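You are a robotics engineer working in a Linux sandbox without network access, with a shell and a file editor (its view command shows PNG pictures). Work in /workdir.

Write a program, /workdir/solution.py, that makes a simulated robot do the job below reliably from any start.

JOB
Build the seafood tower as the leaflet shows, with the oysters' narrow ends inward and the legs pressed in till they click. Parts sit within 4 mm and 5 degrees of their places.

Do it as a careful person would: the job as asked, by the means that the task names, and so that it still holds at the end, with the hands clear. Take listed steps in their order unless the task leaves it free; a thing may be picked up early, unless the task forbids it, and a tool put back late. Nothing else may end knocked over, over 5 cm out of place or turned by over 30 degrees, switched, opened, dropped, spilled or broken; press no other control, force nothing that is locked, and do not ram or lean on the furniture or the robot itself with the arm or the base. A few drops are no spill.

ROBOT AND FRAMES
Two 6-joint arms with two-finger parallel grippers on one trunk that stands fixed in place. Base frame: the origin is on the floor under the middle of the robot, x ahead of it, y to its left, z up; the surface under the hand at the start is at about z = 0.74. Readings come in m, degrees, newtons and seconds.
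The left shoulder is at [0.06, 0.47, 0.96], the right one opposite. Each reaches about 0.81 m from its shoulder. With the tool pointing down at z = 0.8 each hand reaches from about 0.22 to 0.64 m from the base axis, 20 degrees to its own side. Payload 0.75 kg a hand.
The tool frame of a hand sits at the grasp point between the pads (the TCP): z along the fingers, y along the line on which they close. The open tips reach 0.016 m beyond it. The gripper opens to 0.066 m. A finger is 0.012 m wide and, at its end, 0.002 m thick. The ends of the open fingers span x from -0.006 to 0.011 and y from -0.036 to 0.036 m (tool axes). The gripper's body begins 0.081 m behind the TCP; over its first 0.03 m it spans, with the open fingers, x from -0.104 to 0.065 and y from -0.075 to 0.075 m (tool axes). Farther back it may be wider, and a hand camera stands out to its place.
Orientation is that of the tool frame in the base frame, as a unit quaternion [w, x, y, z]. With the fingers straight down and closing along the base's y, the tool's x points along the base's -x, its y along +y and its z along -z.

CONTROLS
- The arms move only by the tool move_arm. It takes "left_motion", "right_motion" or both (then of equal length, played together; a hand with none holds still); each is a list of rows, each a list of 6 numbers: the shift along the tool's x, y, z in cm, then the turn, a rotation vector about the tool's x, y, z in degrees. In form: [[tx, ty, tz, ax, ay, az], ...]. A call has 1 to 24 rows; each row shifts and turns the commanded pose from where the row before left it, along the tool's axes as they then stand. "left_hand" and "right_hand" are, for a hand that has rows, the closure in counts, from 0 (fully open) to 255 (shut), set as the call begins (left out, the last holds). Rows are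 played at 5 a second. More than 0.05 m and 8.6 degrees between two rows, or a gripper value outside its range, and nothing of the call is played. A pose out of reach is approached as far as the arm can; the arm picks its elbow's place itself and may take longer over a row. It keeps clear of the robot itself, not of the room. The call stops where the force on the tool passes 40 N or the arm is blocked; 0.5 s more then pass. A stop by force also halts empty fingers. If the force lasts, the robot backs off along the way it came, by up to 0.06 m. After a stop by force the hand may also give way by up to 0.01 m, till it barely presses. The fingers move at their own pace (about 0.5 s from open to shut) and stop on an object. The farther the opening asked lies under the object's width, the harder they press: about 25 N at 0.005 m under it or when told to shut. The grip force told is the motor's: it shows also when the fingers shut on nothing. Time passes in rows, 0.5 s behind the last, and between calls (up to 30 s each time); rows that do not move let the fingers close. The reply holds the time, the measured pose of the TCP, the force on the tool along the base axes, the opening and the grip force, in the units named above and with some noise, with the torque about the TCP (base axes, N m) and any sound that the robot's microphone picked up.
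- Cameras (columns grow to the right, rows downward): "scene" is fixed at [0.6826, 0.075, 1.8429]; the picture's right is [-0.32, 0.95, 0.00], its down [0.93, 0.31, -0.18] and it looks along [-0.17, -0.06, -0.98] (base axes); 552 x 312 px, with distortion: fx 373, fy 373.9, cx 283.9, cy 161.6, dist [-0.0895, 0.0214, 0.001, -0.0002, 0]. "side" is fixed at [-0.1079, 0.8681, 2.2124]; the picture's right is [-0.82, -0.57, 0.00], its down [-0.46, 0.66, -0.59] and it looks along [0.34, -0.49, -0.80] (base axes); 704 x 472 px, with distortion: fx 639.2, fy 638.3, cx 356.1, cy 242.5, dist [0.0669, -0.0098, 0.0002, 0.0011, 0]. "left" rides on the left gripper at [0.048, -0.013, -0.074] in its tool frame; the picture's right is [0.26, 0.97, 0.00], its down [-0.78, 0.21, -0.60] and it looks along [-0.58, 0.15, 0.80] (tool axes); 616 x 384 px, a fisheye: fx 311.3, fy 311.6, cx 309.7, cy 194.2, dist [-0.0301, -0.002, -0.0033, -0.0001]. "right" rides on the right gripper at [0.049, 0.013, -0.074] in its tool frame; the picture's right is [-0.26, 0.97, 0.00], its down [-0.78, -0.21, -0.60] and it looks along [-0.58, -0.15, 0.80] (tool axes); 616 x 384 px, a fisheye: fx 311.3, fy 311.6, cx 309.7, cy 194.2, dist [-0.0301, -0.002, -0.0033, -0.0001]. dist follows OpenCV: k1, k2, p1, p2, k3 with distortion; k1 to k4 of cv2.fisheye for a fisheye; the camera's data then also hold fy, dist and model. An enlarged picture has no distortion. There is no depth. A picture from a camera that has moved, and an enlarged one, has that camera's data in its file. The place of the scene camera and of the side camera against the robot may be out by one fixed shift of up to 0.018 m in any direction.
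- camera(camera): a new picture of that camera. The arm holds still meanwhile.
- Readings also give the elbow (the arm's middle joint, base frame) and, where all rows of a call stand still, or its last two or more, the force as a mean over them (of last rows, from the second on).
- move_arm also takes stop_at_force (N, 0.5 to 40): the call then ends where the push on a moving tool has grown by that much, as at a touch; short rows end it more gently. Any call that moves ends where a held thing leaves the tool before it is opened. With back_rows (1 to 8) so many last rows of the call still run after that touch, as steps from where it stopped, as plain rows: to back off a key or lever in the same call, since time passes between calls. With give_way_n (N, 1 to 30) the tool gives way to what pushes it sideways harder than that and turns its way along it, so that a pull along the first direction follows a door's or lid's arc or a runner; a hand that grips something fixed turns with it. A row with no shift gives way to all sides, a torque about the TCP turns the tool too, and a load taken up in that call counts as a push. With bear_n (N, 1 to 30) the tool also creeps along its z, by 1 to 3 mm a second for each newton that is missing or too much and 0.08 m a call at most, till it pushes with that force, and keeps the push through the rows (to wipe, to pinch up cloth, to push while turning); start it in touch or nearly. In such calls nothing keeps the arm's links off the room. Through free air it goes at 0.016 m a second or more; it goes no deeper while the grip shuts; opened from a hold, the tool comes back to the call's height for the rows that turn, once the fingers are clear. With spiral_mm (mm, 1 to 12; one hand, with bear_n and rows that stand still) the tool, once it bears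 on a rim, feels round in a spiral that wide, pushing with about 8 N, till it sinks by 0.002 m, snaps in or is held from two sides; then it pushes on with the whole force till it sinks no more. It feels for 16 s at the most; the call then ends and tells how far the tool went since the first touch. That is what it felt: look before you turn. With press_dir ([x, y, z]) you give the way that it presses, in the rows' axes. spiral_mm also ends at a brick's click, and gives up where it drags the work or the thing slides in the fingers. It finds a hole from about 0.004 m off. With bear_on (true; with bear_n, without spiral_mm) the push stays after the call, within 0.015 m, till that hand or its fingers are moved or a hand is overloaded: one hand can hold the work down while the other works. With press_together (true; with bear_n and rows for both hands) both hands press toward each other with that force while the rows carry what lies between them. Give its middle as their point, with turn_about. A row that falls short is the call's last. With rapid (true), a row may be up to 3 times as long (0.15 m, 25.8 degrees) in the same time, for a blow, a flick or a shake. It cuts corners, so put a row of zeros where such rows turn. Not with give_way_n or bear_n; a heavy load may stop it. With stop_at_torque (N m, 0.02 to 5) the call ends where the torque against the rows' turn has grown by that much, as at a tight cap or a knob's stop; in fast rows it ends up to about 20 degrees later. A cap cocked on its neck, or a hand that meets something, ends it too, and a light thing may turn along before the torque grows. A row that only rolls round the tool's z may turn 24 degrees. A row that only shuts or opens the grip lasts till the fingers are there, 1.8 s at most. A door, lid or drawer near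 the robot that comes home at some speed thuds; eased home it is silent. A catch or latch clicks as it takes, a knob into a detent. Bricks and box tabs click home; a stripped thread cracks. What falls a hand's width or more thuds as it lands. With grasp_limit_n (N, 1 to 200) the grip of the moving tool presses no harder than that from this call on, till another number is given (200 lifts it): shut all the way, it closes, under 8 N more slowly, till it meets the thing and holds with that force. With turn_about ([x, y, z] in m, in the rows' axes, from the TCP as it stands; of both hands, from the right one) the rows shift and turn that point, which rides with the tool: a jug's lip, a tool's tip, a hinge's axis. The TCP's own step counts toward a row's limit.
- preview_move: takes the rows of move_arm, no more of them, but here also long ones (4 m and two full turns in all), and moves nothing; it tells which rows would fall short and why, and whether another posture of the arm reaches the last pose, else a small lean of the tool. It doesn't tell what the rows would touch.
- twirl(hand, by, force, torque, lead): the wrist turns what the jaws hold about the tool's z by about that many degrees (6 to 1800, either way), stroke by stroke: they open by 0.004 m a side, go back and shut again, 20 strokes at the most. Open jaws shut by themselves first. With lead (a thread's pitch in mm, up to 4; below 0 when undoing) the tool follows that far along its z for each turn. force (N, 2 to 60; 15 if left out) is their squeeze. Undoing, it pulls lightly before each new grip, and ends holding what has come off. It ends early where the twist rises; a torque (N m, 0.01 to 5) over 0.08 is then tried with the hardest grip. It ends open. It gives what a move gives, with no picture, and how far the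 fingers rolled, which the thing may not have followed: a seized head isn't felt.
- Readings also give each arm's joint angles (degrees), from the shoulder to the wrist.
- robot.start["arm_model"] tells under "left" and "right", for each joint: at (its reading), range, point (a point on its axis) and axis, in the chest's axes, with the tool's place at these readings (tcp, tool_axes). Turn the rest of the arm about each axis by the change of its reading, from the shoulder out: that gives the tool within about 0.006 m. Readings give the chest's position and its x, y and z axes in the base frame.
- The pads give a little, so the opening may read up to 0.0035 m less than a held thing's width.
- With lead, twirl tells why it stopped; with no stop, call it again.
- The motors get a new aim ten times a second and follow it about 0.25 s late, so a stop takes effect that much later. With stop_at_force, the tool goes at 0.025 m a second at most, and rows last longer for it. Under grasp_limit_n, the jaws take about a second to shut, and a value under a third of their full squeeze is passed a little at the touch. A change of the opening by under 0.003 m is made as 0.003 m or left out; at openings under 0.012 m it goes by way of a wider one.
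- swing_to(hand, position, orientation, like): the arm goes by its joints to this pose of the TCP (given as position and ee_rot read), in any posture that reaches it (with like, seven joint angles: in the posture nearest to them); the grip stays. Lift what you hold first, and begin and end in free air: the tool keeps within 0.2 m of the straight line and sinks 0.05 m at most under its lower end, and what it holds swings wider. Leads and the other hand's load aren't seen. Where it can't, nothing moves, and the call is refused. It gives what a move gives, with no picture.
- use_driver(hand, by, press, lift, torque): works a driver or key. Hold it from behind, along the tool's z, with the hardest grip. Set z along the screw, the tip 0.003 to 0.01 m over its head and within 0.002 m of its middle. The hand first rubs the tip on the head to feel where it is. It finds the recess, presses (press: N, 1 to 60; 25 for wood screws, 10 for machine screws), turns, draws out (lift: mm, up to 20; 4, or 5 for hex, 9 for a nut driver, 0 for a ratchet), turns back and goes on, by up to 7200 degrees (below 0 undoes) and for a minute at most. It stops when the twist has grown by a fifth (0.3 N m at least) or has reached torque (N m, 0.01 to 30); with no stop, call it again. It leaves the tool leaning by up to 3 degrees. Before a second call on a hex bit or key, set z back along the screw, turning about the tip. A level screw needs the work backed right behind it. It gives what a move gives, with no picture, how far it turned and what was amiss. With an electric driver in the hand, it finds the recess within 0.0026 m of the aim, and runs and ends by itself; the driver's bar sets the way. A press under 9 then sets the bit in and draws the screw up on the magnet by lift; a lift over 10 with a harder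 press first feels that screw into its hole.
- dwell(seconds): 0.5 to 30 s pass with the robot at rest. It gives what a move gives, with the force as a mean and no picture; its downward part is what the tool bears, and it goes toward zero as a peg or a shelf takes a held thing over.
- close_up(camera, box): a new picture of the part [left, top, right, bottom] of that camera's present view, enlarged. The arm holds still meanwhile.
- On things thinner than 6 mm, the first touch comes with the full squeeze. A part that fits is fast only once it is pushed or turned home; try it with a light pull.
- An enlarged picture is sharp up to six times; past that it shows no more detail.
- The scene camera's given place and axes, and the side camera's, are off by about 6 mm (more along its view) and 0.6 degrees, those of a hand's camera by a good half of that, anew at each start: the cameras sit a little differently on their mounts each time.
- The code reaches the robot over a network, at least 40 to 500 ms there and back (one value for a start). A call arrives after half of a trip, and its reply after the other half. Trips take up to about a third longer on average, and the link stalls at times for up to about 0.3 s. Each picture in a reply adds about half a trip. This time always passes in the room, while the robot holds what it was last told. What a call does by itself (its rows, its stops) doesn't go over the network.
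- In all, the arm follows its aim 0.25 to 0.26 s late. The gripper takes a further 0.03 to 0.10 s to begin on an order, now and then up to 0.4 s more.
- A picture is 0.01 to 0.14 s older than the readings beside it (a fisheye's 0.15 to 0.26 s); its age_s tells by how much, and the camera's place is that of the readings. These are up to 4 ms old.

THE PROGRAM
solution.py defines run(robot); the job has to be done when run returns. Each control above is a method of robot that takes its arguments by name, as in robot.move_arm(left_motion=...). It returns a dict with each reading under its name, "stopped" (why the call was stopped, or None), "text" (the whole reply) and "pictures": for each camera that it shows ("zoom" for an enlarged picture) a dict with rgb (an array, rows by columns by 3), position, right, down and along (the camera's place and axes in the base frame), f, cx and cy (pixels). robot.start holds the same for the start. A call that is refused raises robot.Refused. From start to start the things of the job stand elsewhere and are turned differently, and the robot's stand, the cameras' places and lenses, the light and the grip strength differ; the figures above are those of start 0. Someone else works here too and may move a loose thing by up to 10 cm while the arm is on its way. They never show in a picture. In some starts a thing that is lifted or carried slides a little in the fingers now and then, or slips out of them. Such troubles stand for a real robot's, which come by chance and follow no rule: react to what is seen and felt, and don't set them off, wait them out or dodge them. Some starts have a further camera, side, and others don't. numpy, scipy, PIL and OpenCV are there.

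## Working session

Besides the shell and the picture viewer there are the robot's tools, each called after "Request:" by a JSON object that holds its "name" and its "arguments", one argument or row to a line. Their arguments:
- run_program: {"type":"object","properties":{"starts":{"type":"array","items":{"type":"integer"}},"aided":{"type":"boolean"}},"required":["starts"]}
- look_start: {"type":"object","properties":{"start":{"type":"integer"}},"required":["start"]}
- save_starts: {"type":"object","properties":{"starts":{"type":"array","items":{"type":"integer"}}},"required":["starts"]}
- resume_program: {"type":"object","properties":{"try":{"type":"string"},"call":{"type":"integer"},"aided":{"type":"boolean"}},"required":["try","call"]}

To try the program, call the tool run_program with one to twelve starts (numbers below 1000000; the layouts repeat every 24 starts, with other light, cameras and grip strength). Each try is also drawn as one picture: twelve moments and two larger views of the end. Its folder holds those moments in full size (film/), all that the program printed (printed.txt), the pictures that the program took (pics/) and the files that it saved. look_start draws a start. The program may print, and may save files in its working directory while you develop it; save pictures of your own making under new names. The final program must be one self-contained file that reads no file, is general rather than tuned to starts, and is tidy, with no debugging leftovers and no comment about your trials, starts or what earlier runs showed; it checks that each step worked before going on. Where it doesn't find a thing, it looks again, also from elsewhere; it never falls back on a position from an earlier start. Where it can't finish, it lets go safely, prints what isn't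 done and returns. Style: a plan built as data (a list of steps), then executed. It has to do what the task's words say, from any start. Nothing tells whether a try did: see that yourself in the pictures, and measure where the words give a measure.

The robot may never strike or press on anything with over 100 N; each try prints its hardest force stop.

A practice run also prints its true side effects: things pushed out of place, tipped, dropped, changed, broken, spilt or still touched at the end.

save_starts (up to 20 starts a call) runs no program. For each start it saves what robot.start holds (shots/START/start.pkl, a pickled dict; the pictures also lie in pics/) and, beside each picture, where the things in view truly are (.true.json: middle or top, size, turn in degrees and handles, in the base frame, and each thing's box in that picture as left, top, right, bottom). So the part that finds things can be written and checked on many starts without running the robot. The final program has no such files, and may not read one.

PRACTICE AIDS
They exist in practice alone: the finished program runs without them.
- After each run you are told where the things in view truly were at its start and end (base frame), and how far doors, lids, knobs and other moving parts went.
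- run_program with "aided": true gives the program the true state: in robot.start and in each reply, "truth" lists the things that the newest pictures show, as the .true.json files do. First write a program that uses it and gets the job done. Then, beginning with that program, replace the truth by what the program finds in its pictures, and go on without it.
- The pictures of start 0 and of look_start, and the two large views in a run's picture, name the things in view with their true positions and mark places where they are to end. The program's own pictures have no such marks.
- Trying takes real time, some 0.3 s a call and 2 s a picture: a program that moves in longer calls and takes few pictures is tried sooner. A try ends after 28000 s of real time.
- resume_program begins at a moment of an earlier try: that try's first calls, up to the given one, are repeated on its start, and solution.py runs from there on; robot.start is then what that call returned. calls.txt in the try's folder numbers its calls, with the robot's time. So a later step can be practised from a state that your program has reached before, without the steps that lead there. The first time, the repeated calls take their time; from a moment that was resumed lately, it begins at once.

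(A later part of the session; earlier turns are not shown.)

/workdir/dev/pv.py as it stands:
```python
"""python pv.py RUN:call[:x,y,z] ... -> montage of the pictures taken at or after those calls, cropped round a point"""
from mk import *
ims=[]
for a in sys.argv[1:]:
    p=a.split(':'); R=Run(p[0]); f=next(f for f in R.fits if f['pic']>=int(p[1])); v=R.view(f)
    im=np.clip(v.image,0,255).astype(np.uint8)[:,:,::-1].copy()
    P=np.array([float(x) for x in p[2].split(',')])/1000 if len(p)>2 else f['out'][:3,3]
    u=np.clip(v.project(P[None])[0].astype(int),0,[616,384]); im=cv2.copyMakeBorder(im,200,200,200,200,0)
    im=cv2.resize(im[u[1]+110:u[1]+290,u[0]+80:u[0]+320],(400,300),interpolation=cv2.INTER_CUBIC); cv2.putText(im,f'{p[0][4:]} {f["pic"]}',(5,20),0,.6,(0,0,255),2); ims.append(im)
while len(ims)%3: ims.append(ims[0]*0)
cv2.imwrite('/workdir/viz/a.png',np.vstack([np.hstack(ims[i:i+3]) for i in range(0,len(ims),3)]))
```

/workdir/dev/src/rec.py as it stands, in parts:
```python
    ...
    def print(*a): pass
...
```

```bash
cd /workdir/dev; python nv.py 038_start129 60 475 | cut -c1-900; echo; python nv.py 038_start133 730 870 | cut -c1-1100
```

```text
 sa96 H[0 0 1] [-1 -1 0] >0 sa96 H[0 0 0] [0 0 0] >0 pl86 place0 [-0.4 -0.2 0.5] -1.7 sa100 pl95 =sa0.7/0
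70 oyster L 0 0 45 60 0 79 oy88 pick14.2 [1.4 -2.9 13.8] 24.2 pick14.2 [0.9 -3.2 13.8] 24.4 G50 !!83 the fingers did not get round the oyster alone
83 oyster L 0 0 45 60 22 169 oy4/4@86 !!86 the oyster was not where it had been
86 oyster L 40 0 45 60 44 103 oy89 pick1.5 [-0.5 -1.1 1] -1.1 G43 oy83 H[0 -3 1] [-2 -1 -1] >28 oy75 H[0 0 0] [-1 1 0] >18 pl47/46@98 place0 [0.1 -0.2 1.6] -1 oy82 pl71 =oy0.8/-0
104 oyster L -40 0 45 60 53 162 oy73 pick0.6 [-0.4 0.1 0.4] -1 G44 oy58 H[-2 0 1] [1 0 1] >REST93 oy54/29@117 H[0 0 0] [1 0 1] >REST84 place0 [0.6 -0.1 0.3] -0.6
122 oyster R 0 0 45 60 3 9 oy84 pick5.6 [0 2.3 5.1] 2.5 pick1.1 [0.3 0.7 0.9] -0.7 G43 oy90 H[0 1 0] [1 0 0] >17 !!140 the right arm stopped in row 11 (right hand): the held thing left the tool; the commanded  =oy165.4/-5
146 oyster R 0 0 45 60 28 57 oy62 pick1 [0.8 0.3 0.5] -0.8 G42 oy63 H[1 1 0] [0 0 1] >6 oy68 H[0 -1 0] [-2 0 -1] >6 pl84 place0 [0.6 0.6 -1.4] -0.8 oy73 pl84 =oy1.2/-0
165 oyster L 0 10 45 60 30 79 oy90 pick0.8 [0.2 -0.4 -0.6] -0.2 G44 oy80 H[-4 -1 0] [1 1 2] >17 oy70 H[0 0 0] [0 0 0] >9 pl69 place0 [1 -1 -0.6] -1 oy86 pl89 =oy2.3/-0
187 oyster L 15 -5 45 60 14 54 oy90 pick0.9 [-0.8 -0.1 -0.2] -0.2 G44 oy83 H[-2 0 -1] [1 1 3] >39 oy74 H[0 -1 0] [-2 0 1] >15 pl78 place0 [0 -0.9 -1.8] -0.7 oy78 pl88 =oy0.8/-0
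208 oyster L 0 0 45 60 1 7 oy83 pick1.6 [-1.2 0.9 0.8] 0.4 G43 oy85 H[0 1 -1] [0 0 0] >12 !!219 the left arm stopped in row 12 (left hand): the held thing left the tool; the commanded po surveyleft -0.1 0.3 ['oyster'] surveyleft 0.1 0.3 ['oyster'] surveyright -0.1 0.3 ['oyster'] surveyright 0.1 0.3 ['oyster'] surveyleft 0 0.4 ['oyster'] surveyleft 0.2 0.3 ['oyster'] surveyright 0 0.4 ['oyster'] surveyright 0.2 0.3 ['oyster'] huntoyster upside down [363.6 204.1 743] nearoyster upside down 0.4 0.8 0 verdictoyster upside down 20 nearoyster upside down 0.5 0.9 0 oy19/17@255 nearoyster 0.3 0.9 27.8 verdictoyster upside down 26 nearoyster upside down 0.5 0.9 0 oy27/22@258 nearoyster 0.4 0.8 21.4 verdictoyster upside down 36 surveyleft -0.1 0.2 ['oyster'] huntoyster upside down [349.6 189.1 743] nearoyster upside down 0.6 0.7 0 verdictoyster upside down 29 nearoyster upside down 0.4 0.9 0 oy23/
282 oyster R -35 0 45 60 46 92 oy23/16@286 huntoyster [469.6 -179.4 760] nearoyster upside down 0.4 0.7 0 oy29/26@296 nearoyster 0.3 0.9 1.5 nearoyster 0.3 0.9 27 nearoyster 0.4 0.7 2.4 nearoyster upside down 0.3 0.9 0 nearoyster 0.3 0.8 25.9 nearoyster upside down 0.3 0.9 0 verdictoyster upside down 20 oy31/30@298 nearoyster 0.3 1 0.9 nearoyster 0.4 0.8 33.3 nearoyster upside down 0.3 1 0 verdictoyster upside down 20 oy24/22@301 nearoyster 0.2 1 1.3 nearoyster 0.3 0.6 27.1 nearoyster 0.4 0.7 2.8 nearoyster 0.3 0.8 1.1 nearoyster upside down 0.2 1 0 verdictoyster upside down 20 surveyleft -0.1 0.3 ['oyster'] surveyleft 0.1 0.3 ['oyster'] surveyright -0.1 0.3 ['oyster'] surveyright 0.1 0.3 ['oyster'] surveyleft 0 0.4 ['oyster'] surveyleft 0.2 0.3 ['oyster'] surveyright 0 0.4 ['oyster'] surveyright 0.2 0.3 ['oyster'] huntoyster upside down [363.6 204.1 743] nearoyster upside down 0.5 0.8 0
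375 oyster L 0 0 45 60 22 51 oy89 pick1.3 [0.6 -0.3 1.2] 0 G43 oy82 H[-2 -1 0] [0 1 2] >18 oy72 H[0 -1 0] [-1 0 0] >6 pl85 place0 [1.3 -1.6 -1] 1.4 place0 [-0.7 1 -0.3] -1.2 oy90 pl93 =oy1.8/0 surveyleft -0.1 0.3 ['oyster'] surveyleft 0.1 0.3 ['oyster'] surveyright -0.1 0.3 ['oyster'] surveyright 0.1 0.3 ['oyster'] surveyleft 0 0.4 ['oyster'] surveyleft 0.2 0.3 ['oyster'] surveyright 0 0.4 ['oyster'] surveyright 0.2 0.3 ['oyster'] huntoyster upside down [364.6 203.1 743] nearoyster upside down 0.4 0.9 0 oy28/22@423 nearoyster 0.3 0.8 0.9 verdictoyster upside down 24 nearoyster upside down 0.4 1 0 oy18/17@425 nearoyster 0.3 1 29.8 verdictoyster upside down 24 nearoyster upside down 0.4 1 0 oy20/19@428 nearoyster 0.3 1 0.1 nearoyster upside down 0.3 1 0 verdictoyster upside down 32 surveyleft -0.1 0.2 ['oyster'] huntoyster upside down [349.6 189.1 743] nearoyster upside down 0.4 0.9 0 oy23

 mu97 touching[-0.6 0.3 -3.9] [-6.5 4.3 2] dragged[-2.1 1.2 -8.6] [4.7 -2.8 -3.7] mu0/0@741 huntmussel [739.2 245.3 743] mu63 nearmussel 0.7 1 20.1 nearmussel leaning 0.5 1 0 nearmussel upside down 0.5 1 0 nearmussel on its side 0.5 1 0 nearmussel on its side 0.5 1 0 nearmussel on its side 0.4 1 0 nearmussel on its side 0.5 1 0 verdictmussel 57 !!750 the mussel was not where it had been
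750 mussel L 35 5 27 42 39 72 mu57 >>left hand out of reach, approached as fa >>left hand out of reach, approached as fa pick7.3 [-6.3 3.5 -0.7] 0.7 G42 !!761 the fingers did not get round the mussel alone
761 mussel L -34 -10 27 42 89 172 mu27/13@764 huntmussel [732.1 250.2 743] mu80 nearmussel 0.8 1 3.3 nearmussel leaning 0.7 1 0 nearmussel on its side 0.5 1 0 nearmussel on its side 0.5 1 0 nearmussel upside down 0.5 1 0 nearmussel on its side 0.5 0.9 0 nearmussel on its side 0.6 1 0 verdictmussel 77 !!773 the mussel was not where it had been
773 mussel L 35 0 36 51 95 214 mu43/26@777 !!782 the mussel was not where it had been
782 mussel L -42 0 36 51 100 229 mu38/15@784 !!788 the mussel was not where it had been
788 mussel L 45 0 36 51 101 229 mu43/26@790 !!795 the mussel was not where it had been
795 drag mussel L [-43 25 0] 133 249 mu67 touching[1.2 -0.1 2] [-5.9 1.8 4.7] dragged[0.5 1.5 -3] [6 -2.4 -2.1] mu0/0@806 !!810 the mussel was not where it had been
810 drag mussel L [-43 25 0] 133 248 mu66 touching[3.3 -3.9 3] [-0.6 0.1 5.6] dragged[2.3 -5.2 -2.2] [7 -1.8 -1.7] mu0/0@821 huntmussel [732.2 249.8 743] mu60 nearmussel 0.7 1 4.4 nearmussel leaning 0.7 1 0 nearmussel on its side 0.5 1 0 nearmussel upside down 0.5 1 0 nearmussel on its side 0.4 1 0 nearmussel on its side 0.4 1 0 nearmussel on its side 0.5 1 0 verdictmussel 66 !!830 the mussel was not where it had been
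830 mussel L 34 10 27 42 94 188 mu50/30@834 !!839 the mussel was not where it had been
839 drag mussel L [-43 25 0] 132 247 mu67 touching[1.2 -0.6 3.4] [-1.8 1.8 6.4] dragged[-0.2 0.1 -1.8] [5.3 -2.1 -2.6] mu0/0@850 !!854 the mussel was not where it had been
854 drag mussel L [-43 25 0] 133 249 mu62 touching[3.3 -1.6 4.6] [0.1 -1 7.5] dragged[0.2 -1.6 -2.2] [6.5 -2.2 -2.5] mu0/0@866 !!868 the mussel was not where it had been
868 drag mussel L [-43 25 0] 132 247 mu65
```

View /workdir/runs/038_start129/film.png

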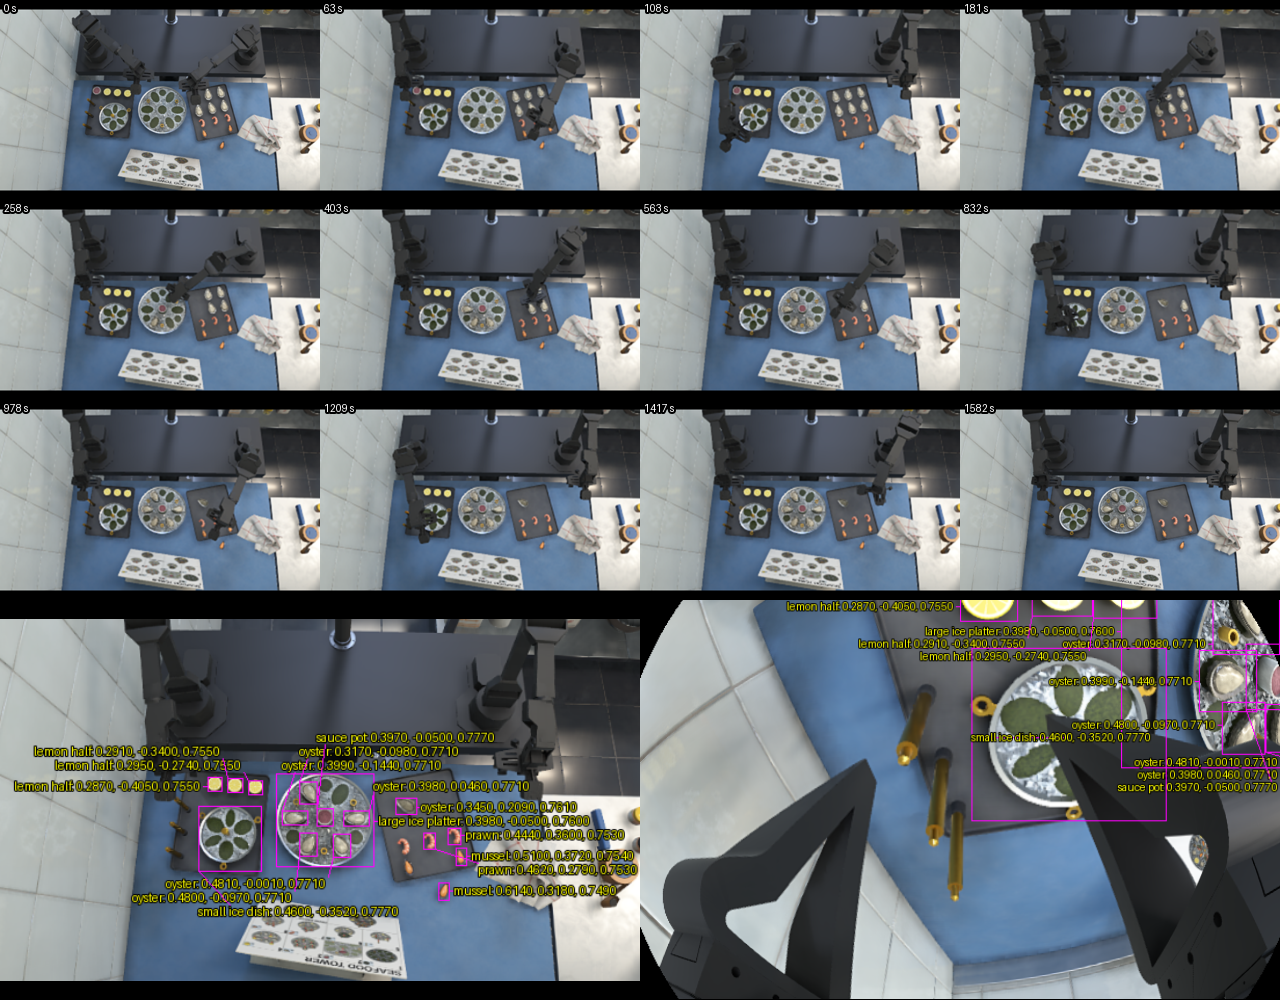

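```bash
cd /workdir/dev; python pv.py 038_start129:252:345,209,761 038_start129:255:345,209,761 038_start129:258:345,209,761 038_start129:423:345,209,761 038_start129:425:345,209,761 038_start129:428:345,209,761 038_start133:733:732,250,752 038_start133:750:732,250,752 038_start133:764:732,250,752 038_start133:777:732,250,752 038_start133:784:732,250,752 038_start133:806:732,250,752;  python nv.py 038_start133 690 735 | cut -c1-600; python - <<'E'
import pickle
for r in ('038_start129','038_start133'):
    L=pickle.load(open(f'/workdir/runs/{r}/log.pkl','rb'))
    T=[o for n,k,o in L if n=='state' and k=='truth'][0]['truth']
    T=T['things'] if isinstance(T,dict) else T
    for t in T:
        if t.get('tilt',0)>5: print(t)
E
```

```text
 mu100 pick1.5 [-0.8 0.8 1] -0.9 G26 mu100 H[1 -1 -1] [0 0 -1] >REST81 mu98 H[0 0 0] [0 0 0] >REST80 place0 [1.4 -0.6 -0.1] 0.8
706 mussel R -5 0 27 42 7 16 mu100 pick1 [-0.4 -0.9 -0.1] 0.6 G25 mu100 H[-1 0 0] [0 0 0] >15 mu100 H[0 0 0] [0 0 0] >2 sm57 place0 [-1.3 -0.3 1.2] -1.2 mu100 sm67 =mu2.6/1 mu100 roll1.3 1 0.8 [-0.1 -0.6 0.8] =mu2.6/1
728 drag mussel L [-43 25 0] 124 306 mu97
{'name': 'oyster', 'centre': [0.345, 0.209, 0.761], 'size': [0.075, 0.045, 0.022], 'yaw': 56.0, 'tilt': 56, 'foot_top_z': [0.727, 0.795]}
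{'name': 'mussel', 'centre': [0.714, 0.247, 0.751], 'size': [0.055, 0.027, 0.018], 'yaw': -141.0, 'tilt': 63, 'foot_top_z': [0.735, 0.768]}
```

View /workdir/viz/a.png

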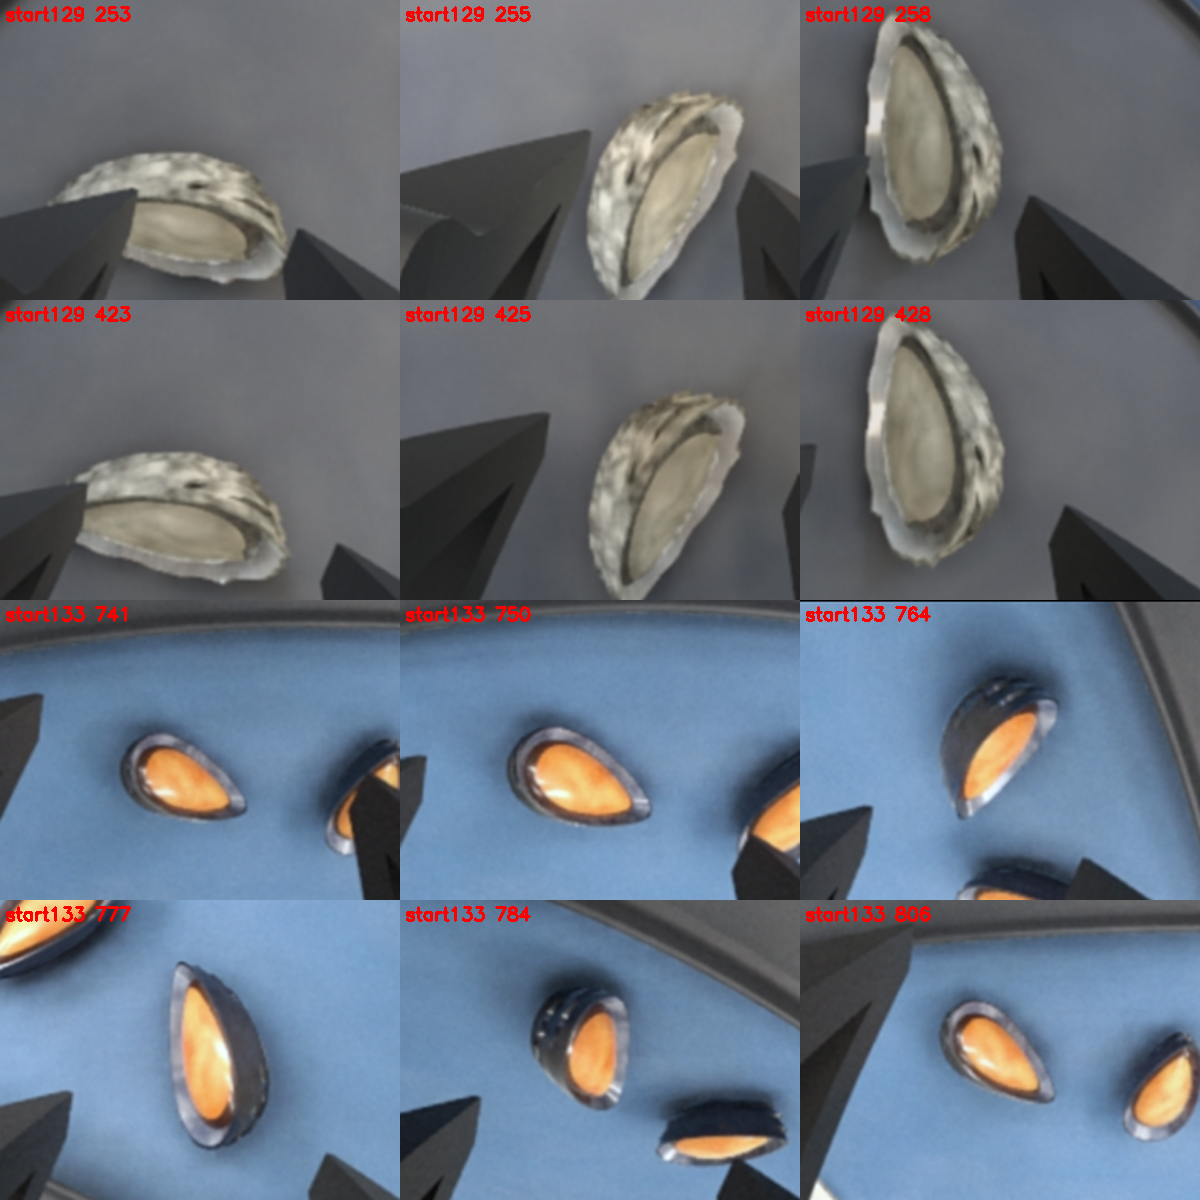

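```bash
cd /workdir/dev; sed -n 90,347p src/p2_fit.py
```

```text
    """How red (against green) and how yellow (against blue) colours are, whatever their brightness."""
    red, green, blue = rgb[..., 0], rgb[..., 1], rgb[..., 2]
    level = (red + green + blue) / 3 + 6
    return (red - green) / level, ((red + green) / 2 - blue) / level


# Colours as ranges of (redness, yellowness).
COLOURS = {
    "any": (-9, 9, -9, 9), "grey": (-0.13, 0.13, -0.2, 0.2), "weed": (-0.45, 0.02, 0.07, 1.2),
    "counter": (-0.8, -0.05, -1.4, -0.2), "meat": (-0.06, 0.2, -0.03, 0.55), "shell": (-0.12, 0.16, -0.2, 0.4),
    "prawn": (0.14, 2, 0.05, 1.3), "mussel": (0.02, 1.1, 0.14, 1.2), "lemon": (-0.1, 0.3, 0.14, 1.6),
    "pith": (-0.12, 0.2, -0.05, 0.7), "sauce": (0.18, 1.2, -0.2, 0.5), "brass": (0.04, 0.9, 0.35, 1.7),
    "rod": (-0.1, 0.9, 0.15, 1.7), "dull": (-9, 0.3, -9, 0.35), "crust": (-0.1, 0.2, -0.03, 0.5),
    "slate": (-0.13, 0.06, -0.5, -0.06),
}
# Edges as (weights of R, G, B for a level that drops outward, or for either of two, colour inside, colour outside,
# least contrast).
EDGES = {
    "bed": ((0, 0, -1), "weed", "any", 0.2), "rim": ((1, 0, -1), "grey", "counter", 0.15),
    "light": ((0.33, 0.33, 0.33), "shell", "any", 0.12), "dark": ((-0.33, -0.33, -0.33), "any", "any", 0.15),
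    "meat": ((0.5, 0.5, 0), "meat", "shell", 0.12), "mantle": ((-0.33, -0.33, -0.33), "shell", "shell", 0.12),
    "prawn": ((1, -0.5, -0.5), "prawn", "any", 0.15), "mussel": ((1, 0.2, -0.8), "mussel", "dull", 0.3),
    "peel": ((0.55, 0.55, -0.8), "lemon", "any", 0.18),
    "pith": ((0, 0, 1), "pith", "lemon", 0.1), "sauce": ((1, -1, 0), "sauce", "any", 0.12),
    "steel": ((0.33, 0.33, 0.33), "grey", "any", 0.12), "lip": ((-0.33, -0.33, -0.33), "any", "grey", 0.12),
    "brass": ((0.7, 0.3, -1), "brass", "any", 0.25), "rod": ((0.7, 0.3, -1), "rod", "any", 0.15),
    "crust": ((0.6, 0.4, -0.6), "crust", "any", 0.08), "gloss": (((0, -0.5, -0.5), (-1.5, 0, 1.5)), "any", "any", 0.12),
    "slate": ((0, 0, 0), "slate", "slate", -1),
}


def is_colour(rgb, name):
    red, yellow = tint(rgb)
    low_red, high_red, low_yellow, high_yellow = COLOURS[name]
    return (red > low_red) & (red < high_red) & (yellow > low_yellow) & (yellow < high_yellow)


def drop(change, edge):
    weights = np.array(EDGES[edge][0], np.float32)
    return change @ weights if weights.ndim == 1 else (change @ weights.T).max(-1)


def is_edge(inner, outer, edge):
    _, inner_colour, outer_colour, least = EDGES[edge]
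    contrast = drop(inner - outer, edge) / ((inner + outer).mean(-1) / 2 + 10)
    glare = inner_colour in ("lemon", "mussel") and (inner.min(-1) > 170) & (outer.max(-1) < 0.6 * inner.min(-1))
    dark = outer_colour == "dull" and outer.max(-1) < 0.62 * inner.max(-1)
    return (contrast > least) & (is_colour(inner, inner_colour) | glare) & (is_colour(outer, outer_colour) | dark)


# ---------------------------------------------------------------- fitting outlines to pictures

GLOW = 0.8


class Ring:
    """A closed edge that runs anticlockwise. It shows while the camera's outward slope is within limits,
    and no farther off than within."""

    def __init__(self, edge, points, slopes=(-9, 9), within=9):
        self.edge, self.points, self.slopes, self.within = edge, np.asarray(points, float), slopes, within
        self.along = unit(np.roll(self.points, -1, 0) - np.roll(self.points, 1, 0))
        self.out = unit(np.cross(self.along, UP))

    def seen_from(self, eye):
        sight = eye - self.points
        slope = (sight * self.out).sum(1) / np.maximum(sight[:, 2], 1e-6)
        shown = (slope > self.slopes[0]) & (slope < self.slopes[1]) & (np.linalg.norm(eye) < self.within)
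        return self.points[shown], self.along[shown], self.out[shown]

    def flattened(self, eye, height):
        return self


class Tube:
    """A round body along a spine; its edges are its two sides as the camera sees them."""

    def __init__(self, edge, spine, radii):
        self.edge, self.points = edge, np.asarray(spine, float)
        self.radii = np.broadcast_to(radii, len(self.points))[:, None]
        self.along = unit(np.gradient(self.points, axis=0))

    def seen_from(self, eye):
        sight = eye - self.points
        side = np.cross(self.along, sight)
        distance = np.linalg.norm(side, axis=1, keepdims=True)
        shown = distance[:, 0] > np.maximum(0.25 * np.linalg.norm(sight, axis=1), 2 * self.radii[:, 0])
        side, share = unit(side), np.minimum(self.radii / (distance + 1e-9), 1)
        near = np.cross(side, self.along) * share
        out = np.vstack([(near + sign * side * np.sqrt(1 - share ** 2))[shown] for sign in (1, -1)])
        both = np.tile(np.flatnonzero(shown), 2)
        return self.points[both] + out * self.radii[both], self.along[both], out


class Hull:
    """A convex body; its edge is its outline as the camera sees it. It may be open to view on one side only."""

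    def __init__(self, edge, body, facing=None):
        self.edge, self.body, self.facing = edge, body, facing
        self.points, self.along, self.out = self.seen_from(9 * (UP if facing is None else facing))

    def seen_from(self, eye):
        ahead = unit(self.body.mean(0) - eye)
        if self.facing is not None and self.facing @ ahead > -0.15:
            return np.zeros((3, 0, 3))
        across = unit(np.cross(ahead, [1, 0.01, 0]))
        sight = (self.body - eye) / ((self.body - eye) @ ahead)[:, None]
        loop = cv2.convexHull((sight @ np.c_[across, np.cross(ahead, across)]).astype(np.float32), returnPoints=False)
        loop = np.r_[loop[:, 0], loop[0]]
        run = np.r_[0, np.cumsum(np.linalg.norm(np.diff(sight[loop], axis=0), axis=1))]
        points = np.stack([np.interp(np.arange(48) / 48 * run[-1], run, values) for values in self.body[loop].T], 1)
        along = unit(np.roll(points, -1, 0) - np.roll(points, 1, 0))
        out = unit(np.cross(along, ahead))
        return points, along, out * np.sign((out * (points - points.mean(0))).sum())

    def flattened(self, eye, height):
        """The outline as it shows on a level plane."""
        sight = self.seen_from(eye)[0][::-1] - eye
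        return Ring(self.edge, eye + sight * (height - eye[2]) / sight[:, 2:])


class Line:
    """A straight edge with the direction that leads out of the body."""

    def __init__(self, edge, start, end, out, count):
        self.edge, self.points = edge, np.linspace(start, end, count)
        self.along = np.tile(unit(np.subtract(end, start)), (count, 1))
        self.out = np.tile(out, (count, 1))

    def seen_from(self, eye):
        return self.points, self.along, self.out


def oval(x, y, z, length, width=None, taper=0.0, yaw=0.0, count=32):
    """Points of a level egg curve, given in mm; taper widens its front and narrows its back."""
    t = np.arange(count) * 2 * np.pi / count
    curve = np.c_[x + length * np.cos(t), y + (width or length) * np.sin(t) * (1 + taper * np.cos(t)), z + 0 * t]
    return curve @ rot_z(yaw).T * MM


def find_edges(view, outline, frame, reach):
    """Looks across an outline for its edges. Gives points, their edges' pixels, normals, pixels per metre and
    contrasts, and for every point that faces the camera whether it was open to view."""
    local = inverse(view.frame) @ frame
    eye = inverse(local)[:3, 3]
    pieces = [(piece.edge, *piece.seen_from(eye)) for piece in outline]
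    kinds = np.concatenate([[edge] * len(points) for edge, points, _, _ in pieces])
    points, along, out = (np.vstack([piece[i] for piece in pieces]) for i in (1, 2, 3))
    if not len(points):
        return points, points[:, :2], points[:, :2], points[:, 0], points[:, 0], []
    inside = carry(local, points)
    uv = view.pixels(inside)
    tangent = view.pixels(carry(local, points + 1e-4 * along)) - uv
    normal = unit(np.c_[tangent[:, 1], -tangent[:, 0]])
    normal *= np.sign(((view.pixels(carry(local, points + 1e-4 * out)) - uv) * normal).sum(1))[:, None]
    scale = view.focal[0] / np.linalg.norm(inside, axis=1)
    span = np.clip(reach * scale, 2.5, 30)
    steps = np.arange(-np.ceil(span.max()) - 2.5, np.ceil(span.max()) + 2.6, 0.5)
    track = uv[:, None] + normal[:, None] * steps[:, None]
    sideways = 0.8 * unit(tangent)[:, None]
    colours = (sample(view.image, track + sideways) + sample(view.image, track - sideways)) / 2
    clear = sample(view.clear, track) > 0.99
    clear = clear[:, :-10] & clear[:, 10:] & (inside[:, 2:] > 0.01)
    steps, inner, outer = steps[5:-5], colours[:, :-10], colours[:, 10:]
    slope, score = np.zeros((2, *clear.shape))
    for edge in set(kinds):
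        rows = kinds == edge
        slope[rows] = drop(colours[rows, 3:-7] - colours[rows, 7:-3], edge)
        brightness = (inner[rows] + outer[rows]).mean(-1) / 2 + 10
        score[rows] = np.sqrt(np.maximum(slope[rows], 0) / brightness) * is_edge(inner[rows], outer[rows], edge)
    peak = np.zeros_like(clear)
    peak[:, 1:-1] = (slope[:, 1:-1] >= slope[:, :-2]) & (slope[:, 1:-1] > slope[:, 2:])
    score *= clear * peak * (np.abs(steps) <= span[:, None]) * np.exp(-0.6 * (steps / span[:, None]) ** 2)
    rows = np.flatnonzero(score.max(1) > 0)
    best = score[rows].argmax(1)
    before, at, after = slope[rows, best - 1], slope[rows, best], slope[rows, best + 1]
    offset = steps[best] + 0.25 * (before - after) / (before - 2 * at + after - 1e-9)
    inner, outer = inner[rows, best].mean(-1), outer[rows, best].mean(-1)
    return (points[rows], uv[rows] + normal[rows] * offset[:, None], normal[rows], scale[rows],
            (inner - outer) / (inner + outer + 20), clear[:, len(steps) // 2])


class Fit:
    """The pose at which an outline best matches pictures, held near a guess by slack (the likely error
    along and about the guess's axes, at the pivot). A seventh unknown is how far bright things glow over
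    their edges. Of the outline's points so many are open to view and so many matched; shown and share give
    the same as parts, of the outline and of what is open."""

    def __init__(self, views, outline, guess, slack, reach=6 * MM, pivot=np.zeros(3)):
        def moved(change):
            turn = spin(change[3:6])
            return guess @ pose(change[:3] + pivot - turn @ pivot, turn)

        self.frame, change = guess, np.zeros(7)
        slack = np.r_[np.array(slack[:3]) * MM, np.array(slack[3:]) * DEG, GLOW]
        reaches = [reach]
        while reaches[-1] > 1.3 * MM:
            reaches.append(reaches[-1] * 0.62)
        for reach in reaches + reaches[-1:]:
            found = [(view, *find_edges(view, outline, self.frame, reach)) for view in views]
            scale = np.concatenate([f[4] for f in found])
            width = np.maximum(reach * scale / 2.5, 1.0)

            def misses(change):
                frame = moved(change)
                return np.concatenate([((view.project(carry(frame, points)) - uv) * normal).sum(1) + change[6] * contrast
                                       for view, points, uv, normal, _, contrast, _ in found])

            miss = misses(change)
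            slopes = np.stack([(misses(change + 1e-5 * axis) - miss) / 1e-5 for axis in np.eye(7)], 1)
            for _ in range(4):
                weight = 1 / (1 + (miss / width) ** 2) ** 2 / (1.5 * width) ** 2
                certainty = slopes.T @ (slopes * weight[:, None]) + np.diag(slack ** -2)
                step = -np.linalg.solve(certainty, slopes.T @ (weight * miss) + change / slack ** 2)
                change, miss = change + step, miss + slopes @ step
            self.frame = moved(change)
        self.glow = change[6]  # dev
        self.matched = int((np.abs(miss) < np.maximum(1.2, 0.7 * MM * scale)).sum())
        shown = np.concatenate([f[6] for f in found])
        self.open = int(shown.sum())
        self.shown, self.share = self.open / max(len(shown), 1), self.matched / max(self.open, 1)

    def good(self, share=0.5, matched=20):
        return self.share >= share and self.matched >= matched


def search(view, outline, centre, half, yaws, step, count):
    """Likely poses of a flat outline whose foot is level with centre: the best few, each with its score."""
    height = np.mean([piece.points[:, 2].mean() for piece in outline])
    image, clear, points = view.on_plane(centre + height * UP, half, step)
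    size = len(image)
    margin = int(max(np.abs(piece.points[:, :2]).max() for piece in outline) * 1.5 / step) + 2
    grid = np.stack(np.meshgrid(np.arange(size), np.arange(size)), -1)
    votes = {}
    for sector in range(16):
        across = 1.1 * np.array([np.cos(sector * np.pi / 8), np.sin(sector * np.pi / 8)])
        inner, outer = sample(image, grid - across), sample(image, grid + across)
        for edge in {piece.edge for piece in outline}:
            shown = (is_edge(inner, outer, edge) & clear).astype(np.uint8)
            votes[edge, sector] = np.pad(cv2.dilate(shown, np.ones((2, 2), np.uint8)), margin)
    best, best_yaw = np.zeros((2, size, size), np.float32)
    for yaw in yaws:
        score = np.zeros((size, size), np.uint16)
        pieces = [piece.flattened((view.frame[:3, 3] - centre) @ rot_z(yaw), height) for piece in outline]
        for piece in pieces:
            cells = np.clip(np.round(piece.points @ rot_z(yaw).T / step + 0.5).astype(int), -margin, margin) + margin
            sectors = np.round((np.arctan2(piece.out[:, 1], piece.out[:, 0]) + yaw) * 8 / np.pi).astype(int) % 16
            for (column, row, _), sector in zip(cells, sectors):
                score += votes[piece.edge, sector][row:row + size, column:column + size]
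        score = cv2.GaussianBlur(score.astype(np.float32), (0, 0), 0.7) / sum(len(piece.points) for piece in pieces)
        best_yaw[score > best] = yaw
        best = np.maximum(best, score)
    found = []
    for _ in range(count):
        row, column = np.unravel_index(best.argmax(), best.shape)
        found.append((best[row, column], flat(*points[row, column, :2], centre[2], best_yaw[row, column])))
        cv2.circle(best, (int(column), int(row)), margin // 3 + 2, 0, -1)
    return found
```

```bash
cd /workdir/dev; grep -h "plan drag" ../runs/03[678]*/notes.txt -c | tr '\n' ' '; echo; for f in ../runs/03[678]*/notes.txt; do grep -q "plan drag" $f && { r=$(basename $(dirname $f)); c=$(grep -m1 "plan drag" $f | cut -d' ' -f1); echo "== $r"; python nv.py $r $c $((c+60)) | cut -c1-330 | head -5; }; done
```

```text
0 0 4 0 0 0 0 0 0 0 0 0 0 0 0 0 0 0 0 14 0 0 0 0 0 0 
== 037_start109
193 drag oyster L [-14 -24 0] 71 174 oy90 touching[0.3 0.2 1.1] [-1.5 0.5 11.9] dragged[4.5 4.7 1.4] [-0.8 4.5 5.2] oy90
206 oyster R 45 0 45 60 35 62 oy92 pick0.6 [0.5 -0.3 0.2] -0.1 G44 oy94 H[-1 0 0] [0 1 0] >0 oy79 H[0 0 0] [0 0 0] >0 pl81 place0.9 [0.7 -0.2 -0.3] -0.2 oy72 pl87 =oy0.1/-0
230 oyster L -10 0 45 60 9 17 oy88 pick1.6 [1.1 -0.7 0.8] -0.3 G43 oy64 H[-1 -2 0] [-1 0 -1] >15 oy67 H[0 0 0] [-1 0 0] >0 pl85 place0.6 [0.9 -1.4 -0.9] -0.5
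== 038_start133
 mu100 roll1.3 1 0.8 [-0.1 -0.6 0.8] =mu2.6/1
728 drag mussel L [-43 25 0] 124 306 mu97 touching[-0.6 0.3 -3.9] [-6.5 4.3 2] dragged[-2.1 1.2 -8.6] [4.7 -2.8 -3.7] mu0/0@741 huntmussel [739.2 245.3 743] mu63 nearmussel 0.7 1 20.1 nearmussel leaning 0.5 1 0 nearmussel upside down 0.5 1 0 nearmussel on its side 0.5 1 0 nearmussel on its side 0.5 1 0 nearmussel on its side 0.4
750 mussel L 35 5 27 42 39 72 mu57 >>left hand out of reach, approached as fa >>left hand out of reach, approached as fa pick7.3 [-6.3 3.5 -0.7] 0.7 G42 !!761 the fingers did not get round the mussel alone
761 mussel L -34 -10 27 42 89 172 mu27/13@764 huntmussel [732.1 250.2 743] mu80 nearmussel 0.8 1 3.3 nearmussel leaning 0.7 1 0 nearmussel on its side 0.5 1 0 nearmussel on its side 0.5 1 0 nearmussel upside down 0.5 1 0 nearmussel on its side 0.5 0.9 0 nearmussel on its side 0.6 1 0 verdictmussel 77 !!773 the mussel was not whe
773 mussel L 35 0 36 51 95 214 mu43/26@777 !!782 the mussel was not where it had been
```

```bash
cd /workdir/dev; grep -A7 "plan drag" ../runs/037_start109/notes.txt | grep -v "  fit\|STATE" | cut -c1-150 | head -40; python nv.py 037_start109 690 800 | cut -c1-260; ls -d ../runs/*_start13 ../runs/*_start37 ../runs/*_start61 ../runs/*_start85 ../runs/*_start109; grep -h "plan mussel" ../runs/0[23]*_start{37,85,109}/notes.txt | awk '$NF>150' | cut -c1-100
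```

```text
193 plan drag oyster left [-14.   -24.25   0.  ] 71.01 173.82
201 touching [0.26 0.17 1.11] [-1.5  0.5 11.9]
202 dragged [4.47 4.7  1.41] [-0.8  4.5  5.2]
--
697 plan drag mussel left [-43.3  25.    0. ] 127.76 336.07
705 touching [ 0.9  -0.3  -3.05] [-5.6  3.   4.3]
706 dragged [ 0.69 -0.18 -6.72] [ 4.3 -1.5 -3.2]
717 hunt mussel [707.27 262.81 743.  ]
--
719 plan drag mussel left [-43.3  25.    0. ] 98.85 245.25
725 touching [ 0.32 -0.21  3.19] [-4.8  0.9  5.9]
726 dragged [-0.7   0.25 -0.37] [ 5.7 -1.3 -1.7]
730 TROUBLE the mussel was not where it had been
730 plan drag mussel left [-43.3  25.    0. ] 95.97 198.65
738 touching [ 2.55 -2.02  3.72] [-4.1  1.9  7.7]
739 dragged [ 0.44 -1.61 -1.46] [ 6.4 -2.1 -2.5]
750 hunt mussel leaning [707.2  266.34 743.  ]
 place1.2 [1.3 0.3 1.6] 3.8 mu100 sm72 =mu1.2/-1 mu98 roll0.9 1 0.8 [0.1 -0.5 0.9] =mu1.2/-1
697 drag mussel L [-43 25 0] 128 336 mu95 touching[0.9 -0.3 -3] [-5.6 3 4.3] dragged[0.7 -0.2 -6.7] [4.3 -1.5 -3.2] mu0/0@710 huntmussel [707.3 262.8 743] mu80 nearmussel 0.9 1 2.4 nearmussel on its side 0.7 1 0 nearmussel upside down 0.6 1 0 nearmussel leanin
719 drag mussel L [-43 25 0] 99 245 mu83 touching[0.3 -0.2 3.2] [-4.8 0.9 5.9] dragged[-0.7 0.2 -0.4] [5.7 -1.3 -1.7] mu0/0@730 !!730 the mussel was not where it had been
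730 drag mussel L [-43 25 0] 96 199 mu88 touching[2.5 -2 3.7] [-4.1 1.9 7.7] dragged[0.4 -1.6 -1.5] [6.4 -2.1 -2.5] mu0/0@743 huntmussel leaning [707.2 266.3 743] mu58 nearmussel 0.5 1 28.5 nearmussel leaning 0.7 1 0 nearmussel on its side 0.6 1 0 nearmussel o
754 mussel L -32 0 27 42 25 115 mu100 pick1.1 [-0.6 -0.4 -0.8] -0.9 G26 mu97 H[0 1 0] [0 0 1] >REST78 mu100 H[0 0 0] [0 0 0] >REST78 place1.4 [0.1 -1.8 1.1] 0.1
774 mussel R 10 0 27 42 5 7 mu100 pick1.1 [-0.6 0.8 0.5] 0 G25 mu100 H[1 0 0] [0 0 0] >14 mu100 H[0 0 0] [0 0 0] >0 sm55/27@791 place1.2 [0.8 0.3 1.6] 2.4 mu100 sm67 =mu1.5/1 mu100 roll0 1 1 [0.1 0.5 0.9] =mu1.5/1
799 R mussel leaning L 35 53 -40 tilt 5 [464 238 767] 40
../runs/011_start13
../runs/024_start37
../runs/033_start85
../runs/035_start109
../runs/037_start109
763 plan mussel left 5 -10 27.00 42.00 54.56 164.62
791 plan mussel left 45 0 55.00 66.00 98.80 265.53
811 plan mussel left -45 0 48.00 63.00 137.66 345.55
655 plan mussel left -20 0 55.00 66.00 68.11 214.45ls: cannot access '../runs/*_start61': No such file or directory
```

```bash
cd /workdir/dev; wc -l near_lib.py near_set.py t_u9.py t_up.py upset.py; cat near_lib.py near_set.py | cut -c1-260; cat src/x_fall.py src/x_drag.py | cut -c1-220; ls -t *.py | head -8; ls *.pkl /tmp/*.pkl 2>/dev/null
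```

```text
   9 near_lib.py
  31 near_set.py
  13 t_u9.py
  13 t_up.py
  17 upset.py
  83 total
from mk import *
import mk
S=pickle.load(open('/tmp/near.pkl','rb'))
def V(o):
    v=View.__new__(View); v.__dict__.update(o['view']); v.image=v.image.astype(np.float32); v.clear=v.clear.astype(np.float32); return v
LAB={**{i:'O' for i in (12,14,18,20,29,30,31,36,47,49,96,99,101,103,123,128,129)},**{i:'S' for i in (25,26,28,32,34,35,37,43,46,50,51,52,53,65,66,67,89,93,94,95,97,100,102,105,106,108,109,122)},**{i:'U' for i in (3,61,104,144)}}
def job_of(o):
    job=restore(Fake(),copy.deepcopy(o['state']))
    job.things=[t for t in job.things if t.step or t.kind.proper.name!=o['kind'] or apart(t.frame,pose(o['p']))>.03]; job.things=[t for t in job.things if not t.held]; return job
from mk import *
import re
out=[]
for d in sorted(glob.glob('/workdir/runs/0[23]*')):
    name=d.split('/')[-1]
    if name[:3] not in('028','029','030','032','033') or name=='032_start80': continue
    try: R=Run(name); L=open(d+'/notes.txt').read().split('\n')
    except Exception as e: continue
    states=[k for n,k,o in R.log if n=='state' and 'arms' in o]; seen=[]
    for l in L:
        m=re.match(r'(\d+) hunt (\D+?) \[(.*)\]',l)
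        if not m: continue
        c=int(m[1]); p=np.array(m[3].split(),float)*MM; kind=m[2].split()[0]
        pics=[q for q in R.pic if q>c]
        if not pics: continue
        pc=min(pics); st=[s for s in states if s=='ready' or int(s)<=c][-1]; job=job_at(R,st)
        file,h,pic=R.pic[pc]; arm=[a for a in job.arms if a.hand==h][0]
        class Rb:
            pictures=0
            def camera(s,camera): return dict(pictures={h:dict(pic,rgb=R.raw(pc)[:,:,::-1])})
        arm.robot=Rb(); arm.hear(R.calls[max(i for i in R.calls if i<pc and R.calls[i][0]!='camera')][2]); v=arm.look(); arm.robot=None; job.robot=None
        v.image=v.image.astype(np.float16); v.clear=v.clear>.5
        out.append(dict(name=name,pic=pc,kind=kind,p=p,view=v.__dict__,state=[o for n,k,o in R.log if n=='state' and k==st][0]))
pickle.dump(out,open('/tmp/near.pkl','wb')); print(len(out),sum(o['kind']=='mussel' for o in out))
def V(o):
    v=View.__new__(View); v.__dict__.update(o['view']); v.image=v.image.astype(np.float32); v.clear=v.clear.astype(np.float32); return v
ims=[]
for i,o in enumerate(out):
    if o['kind']!='mussel': continue
    im=V(o).on_plane(o['p']+[0,0,.01],.05,.8*MM)[0]; im=np.clip(im,0,255).astype(np.uint8)[:,:,::-1].copy(); cv2.putText(im,str(i),(2,12),0,.45,(0,255,255),1); ims.append(im)
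W=15; cv2.imwrite('/workdir/viz/a.png',np.vstack([np.hstack((ims+[0*ims[0]]*W)[i:i+W]) for i in range(0,len(ims),W)]))
def setup(job):
    rng = np.random.default_rng(int(job.platter.frame[0, 3] * 1e6)); left = {PRAWN: 1, MUSSEL: 2}; bring = job.bring
    fresh = [t.frame for t in job.things if t.kind in left]
    def dropping(thing, planner, final=True):
        arm = thing.carrier; near = [i for i, f in enumerate(fresh) if apart(f, thing.taken_from) < .012]
        if left.get(thing.kind) and near and thing.taken_from[0, 3] < .72:
            room = job.room(); p = thing.frame[:3, 3] + [-.02, -.02, rng.uniform(.13, .2)]; fresh.pop(near[0])
            for _ in range(400):
                R = spin(unit(rng.normal(size=3) * [1, 1, 0]) * rng.uniform(20, 90) * DEG) @ arm.frame[:3, :3]; tool = pose(p, R)
                if arm.reaches(tool) and arm.joints(tool)[2] > 40 * DEG and room.clearances(tool, hand_points(OPENING)).min() > .03 and wrist_of(tool)[0] > .3:
                    left[thing.kind] -= 1
                    job.travel(arm, tool); arm.grip(OPENING); arm.grip(0); note('DROP', thing.kind.name, tilt_of(thing.frame) / DEG, p / MM)
                    raise Trouble('injected drop')
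        return bring(thing, planner, final)
    job.bring = dropping
def main(robot):
    job = Job(robot, PLAN); job.get_ready()
    truth = lambda: (lambda T: T['things'] if isinstance(T, dict) else T)(robot.r.camera(camera='scene')['truth'])
    T = truth(); todo = []
    for kind, n in ((OYSTER, 2), (PRAWN, 2), (MUSSEL, 2)):
        todo += [t for t in job.of_kind(kind) if any(x['name'] == kind.name and np.hypot(*(t.frame[:2, 3] - x['centre'][:2])) < .02 for x in T)][:n]
    for i, thing in enumerate(todo):
        try:
            arm = job.arms[1]; room = job.room(thing)
            shifts = [s for s in np.roll(oval(0, 0, 0, 25, count=12), 3 + 5 * i, 0) if room.clearances([shifted(thing.frame, s / 2), shifted(thing.frame, s)], thing.kind.solids[0] + 3 * MM * UP)[2].min() > 0 and job.is_l
            shift = shifts[0]
            tools = np.array([pose(back - 16 * MM * turn[:, 2], turn) for back in carry(thing.frame, thing.kind.backs[i % len(thing.kind.backs)][None]) for turn in DRAG_TURNS])
            costs = np.abs(DRAG_PITCHES - 30 * (i % 2)) + awkwardness(arm, room, tools, DRAG_GAP, 45, APPROACH) + awkwardness(arm, room, pose(shift) @ tools, DRAG_GAP)
            t0 = min((x for x in truth() if x['name'] == thing.kind.name), key=lambda x: np.hypot(*(thing.frame[:2, 3] - x['centre'][:2])))
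            try: job.drag(thing, arm, tools[costs.argmin()], shift)
            except Trouble as e: builtins.print(e)
            t1 = min((x for x in truth() if x['name'] == thing.kind.name), key=lambda x: np.hypot(*(shift[:2] / 2 + t0['centre'][:2] - x['centre'][:2])))
            builtins.print(thing.kind.name, DRAG_PITCHES[costs.argmin()], (shift[:2] / MM).round(), '->', ((np.array(t1['centre']) - t0['centre']) / MM).round(), round(t1['yaw'] - t0['yaw']), t1['tilt'], [n for n in NOTE
        except (Trouble, IndexError) as e:
            builtins.print(thing.kind.name, repr(e))
final.py
e4.py
t_u.py
t_s.py
pv.py
t_r.py
t_q.py
leg_set.py
/tmp/D.pkl
/tmp/cand.pkl
/tmp/legs.pkl
/tmp/legs_out.pkl
/tmp/near.pkl
/tmp/near_out.pkl
/tmp/tr_012_start0_left.pkl
/tmp/tr_012_start0_right.pkl
/tmp/tr_012_start9_left.pkl
/tmp/tr_012_start9_right.pkl
/tmp/upset.pkl
cal0.pkl
oyster.pkl
```

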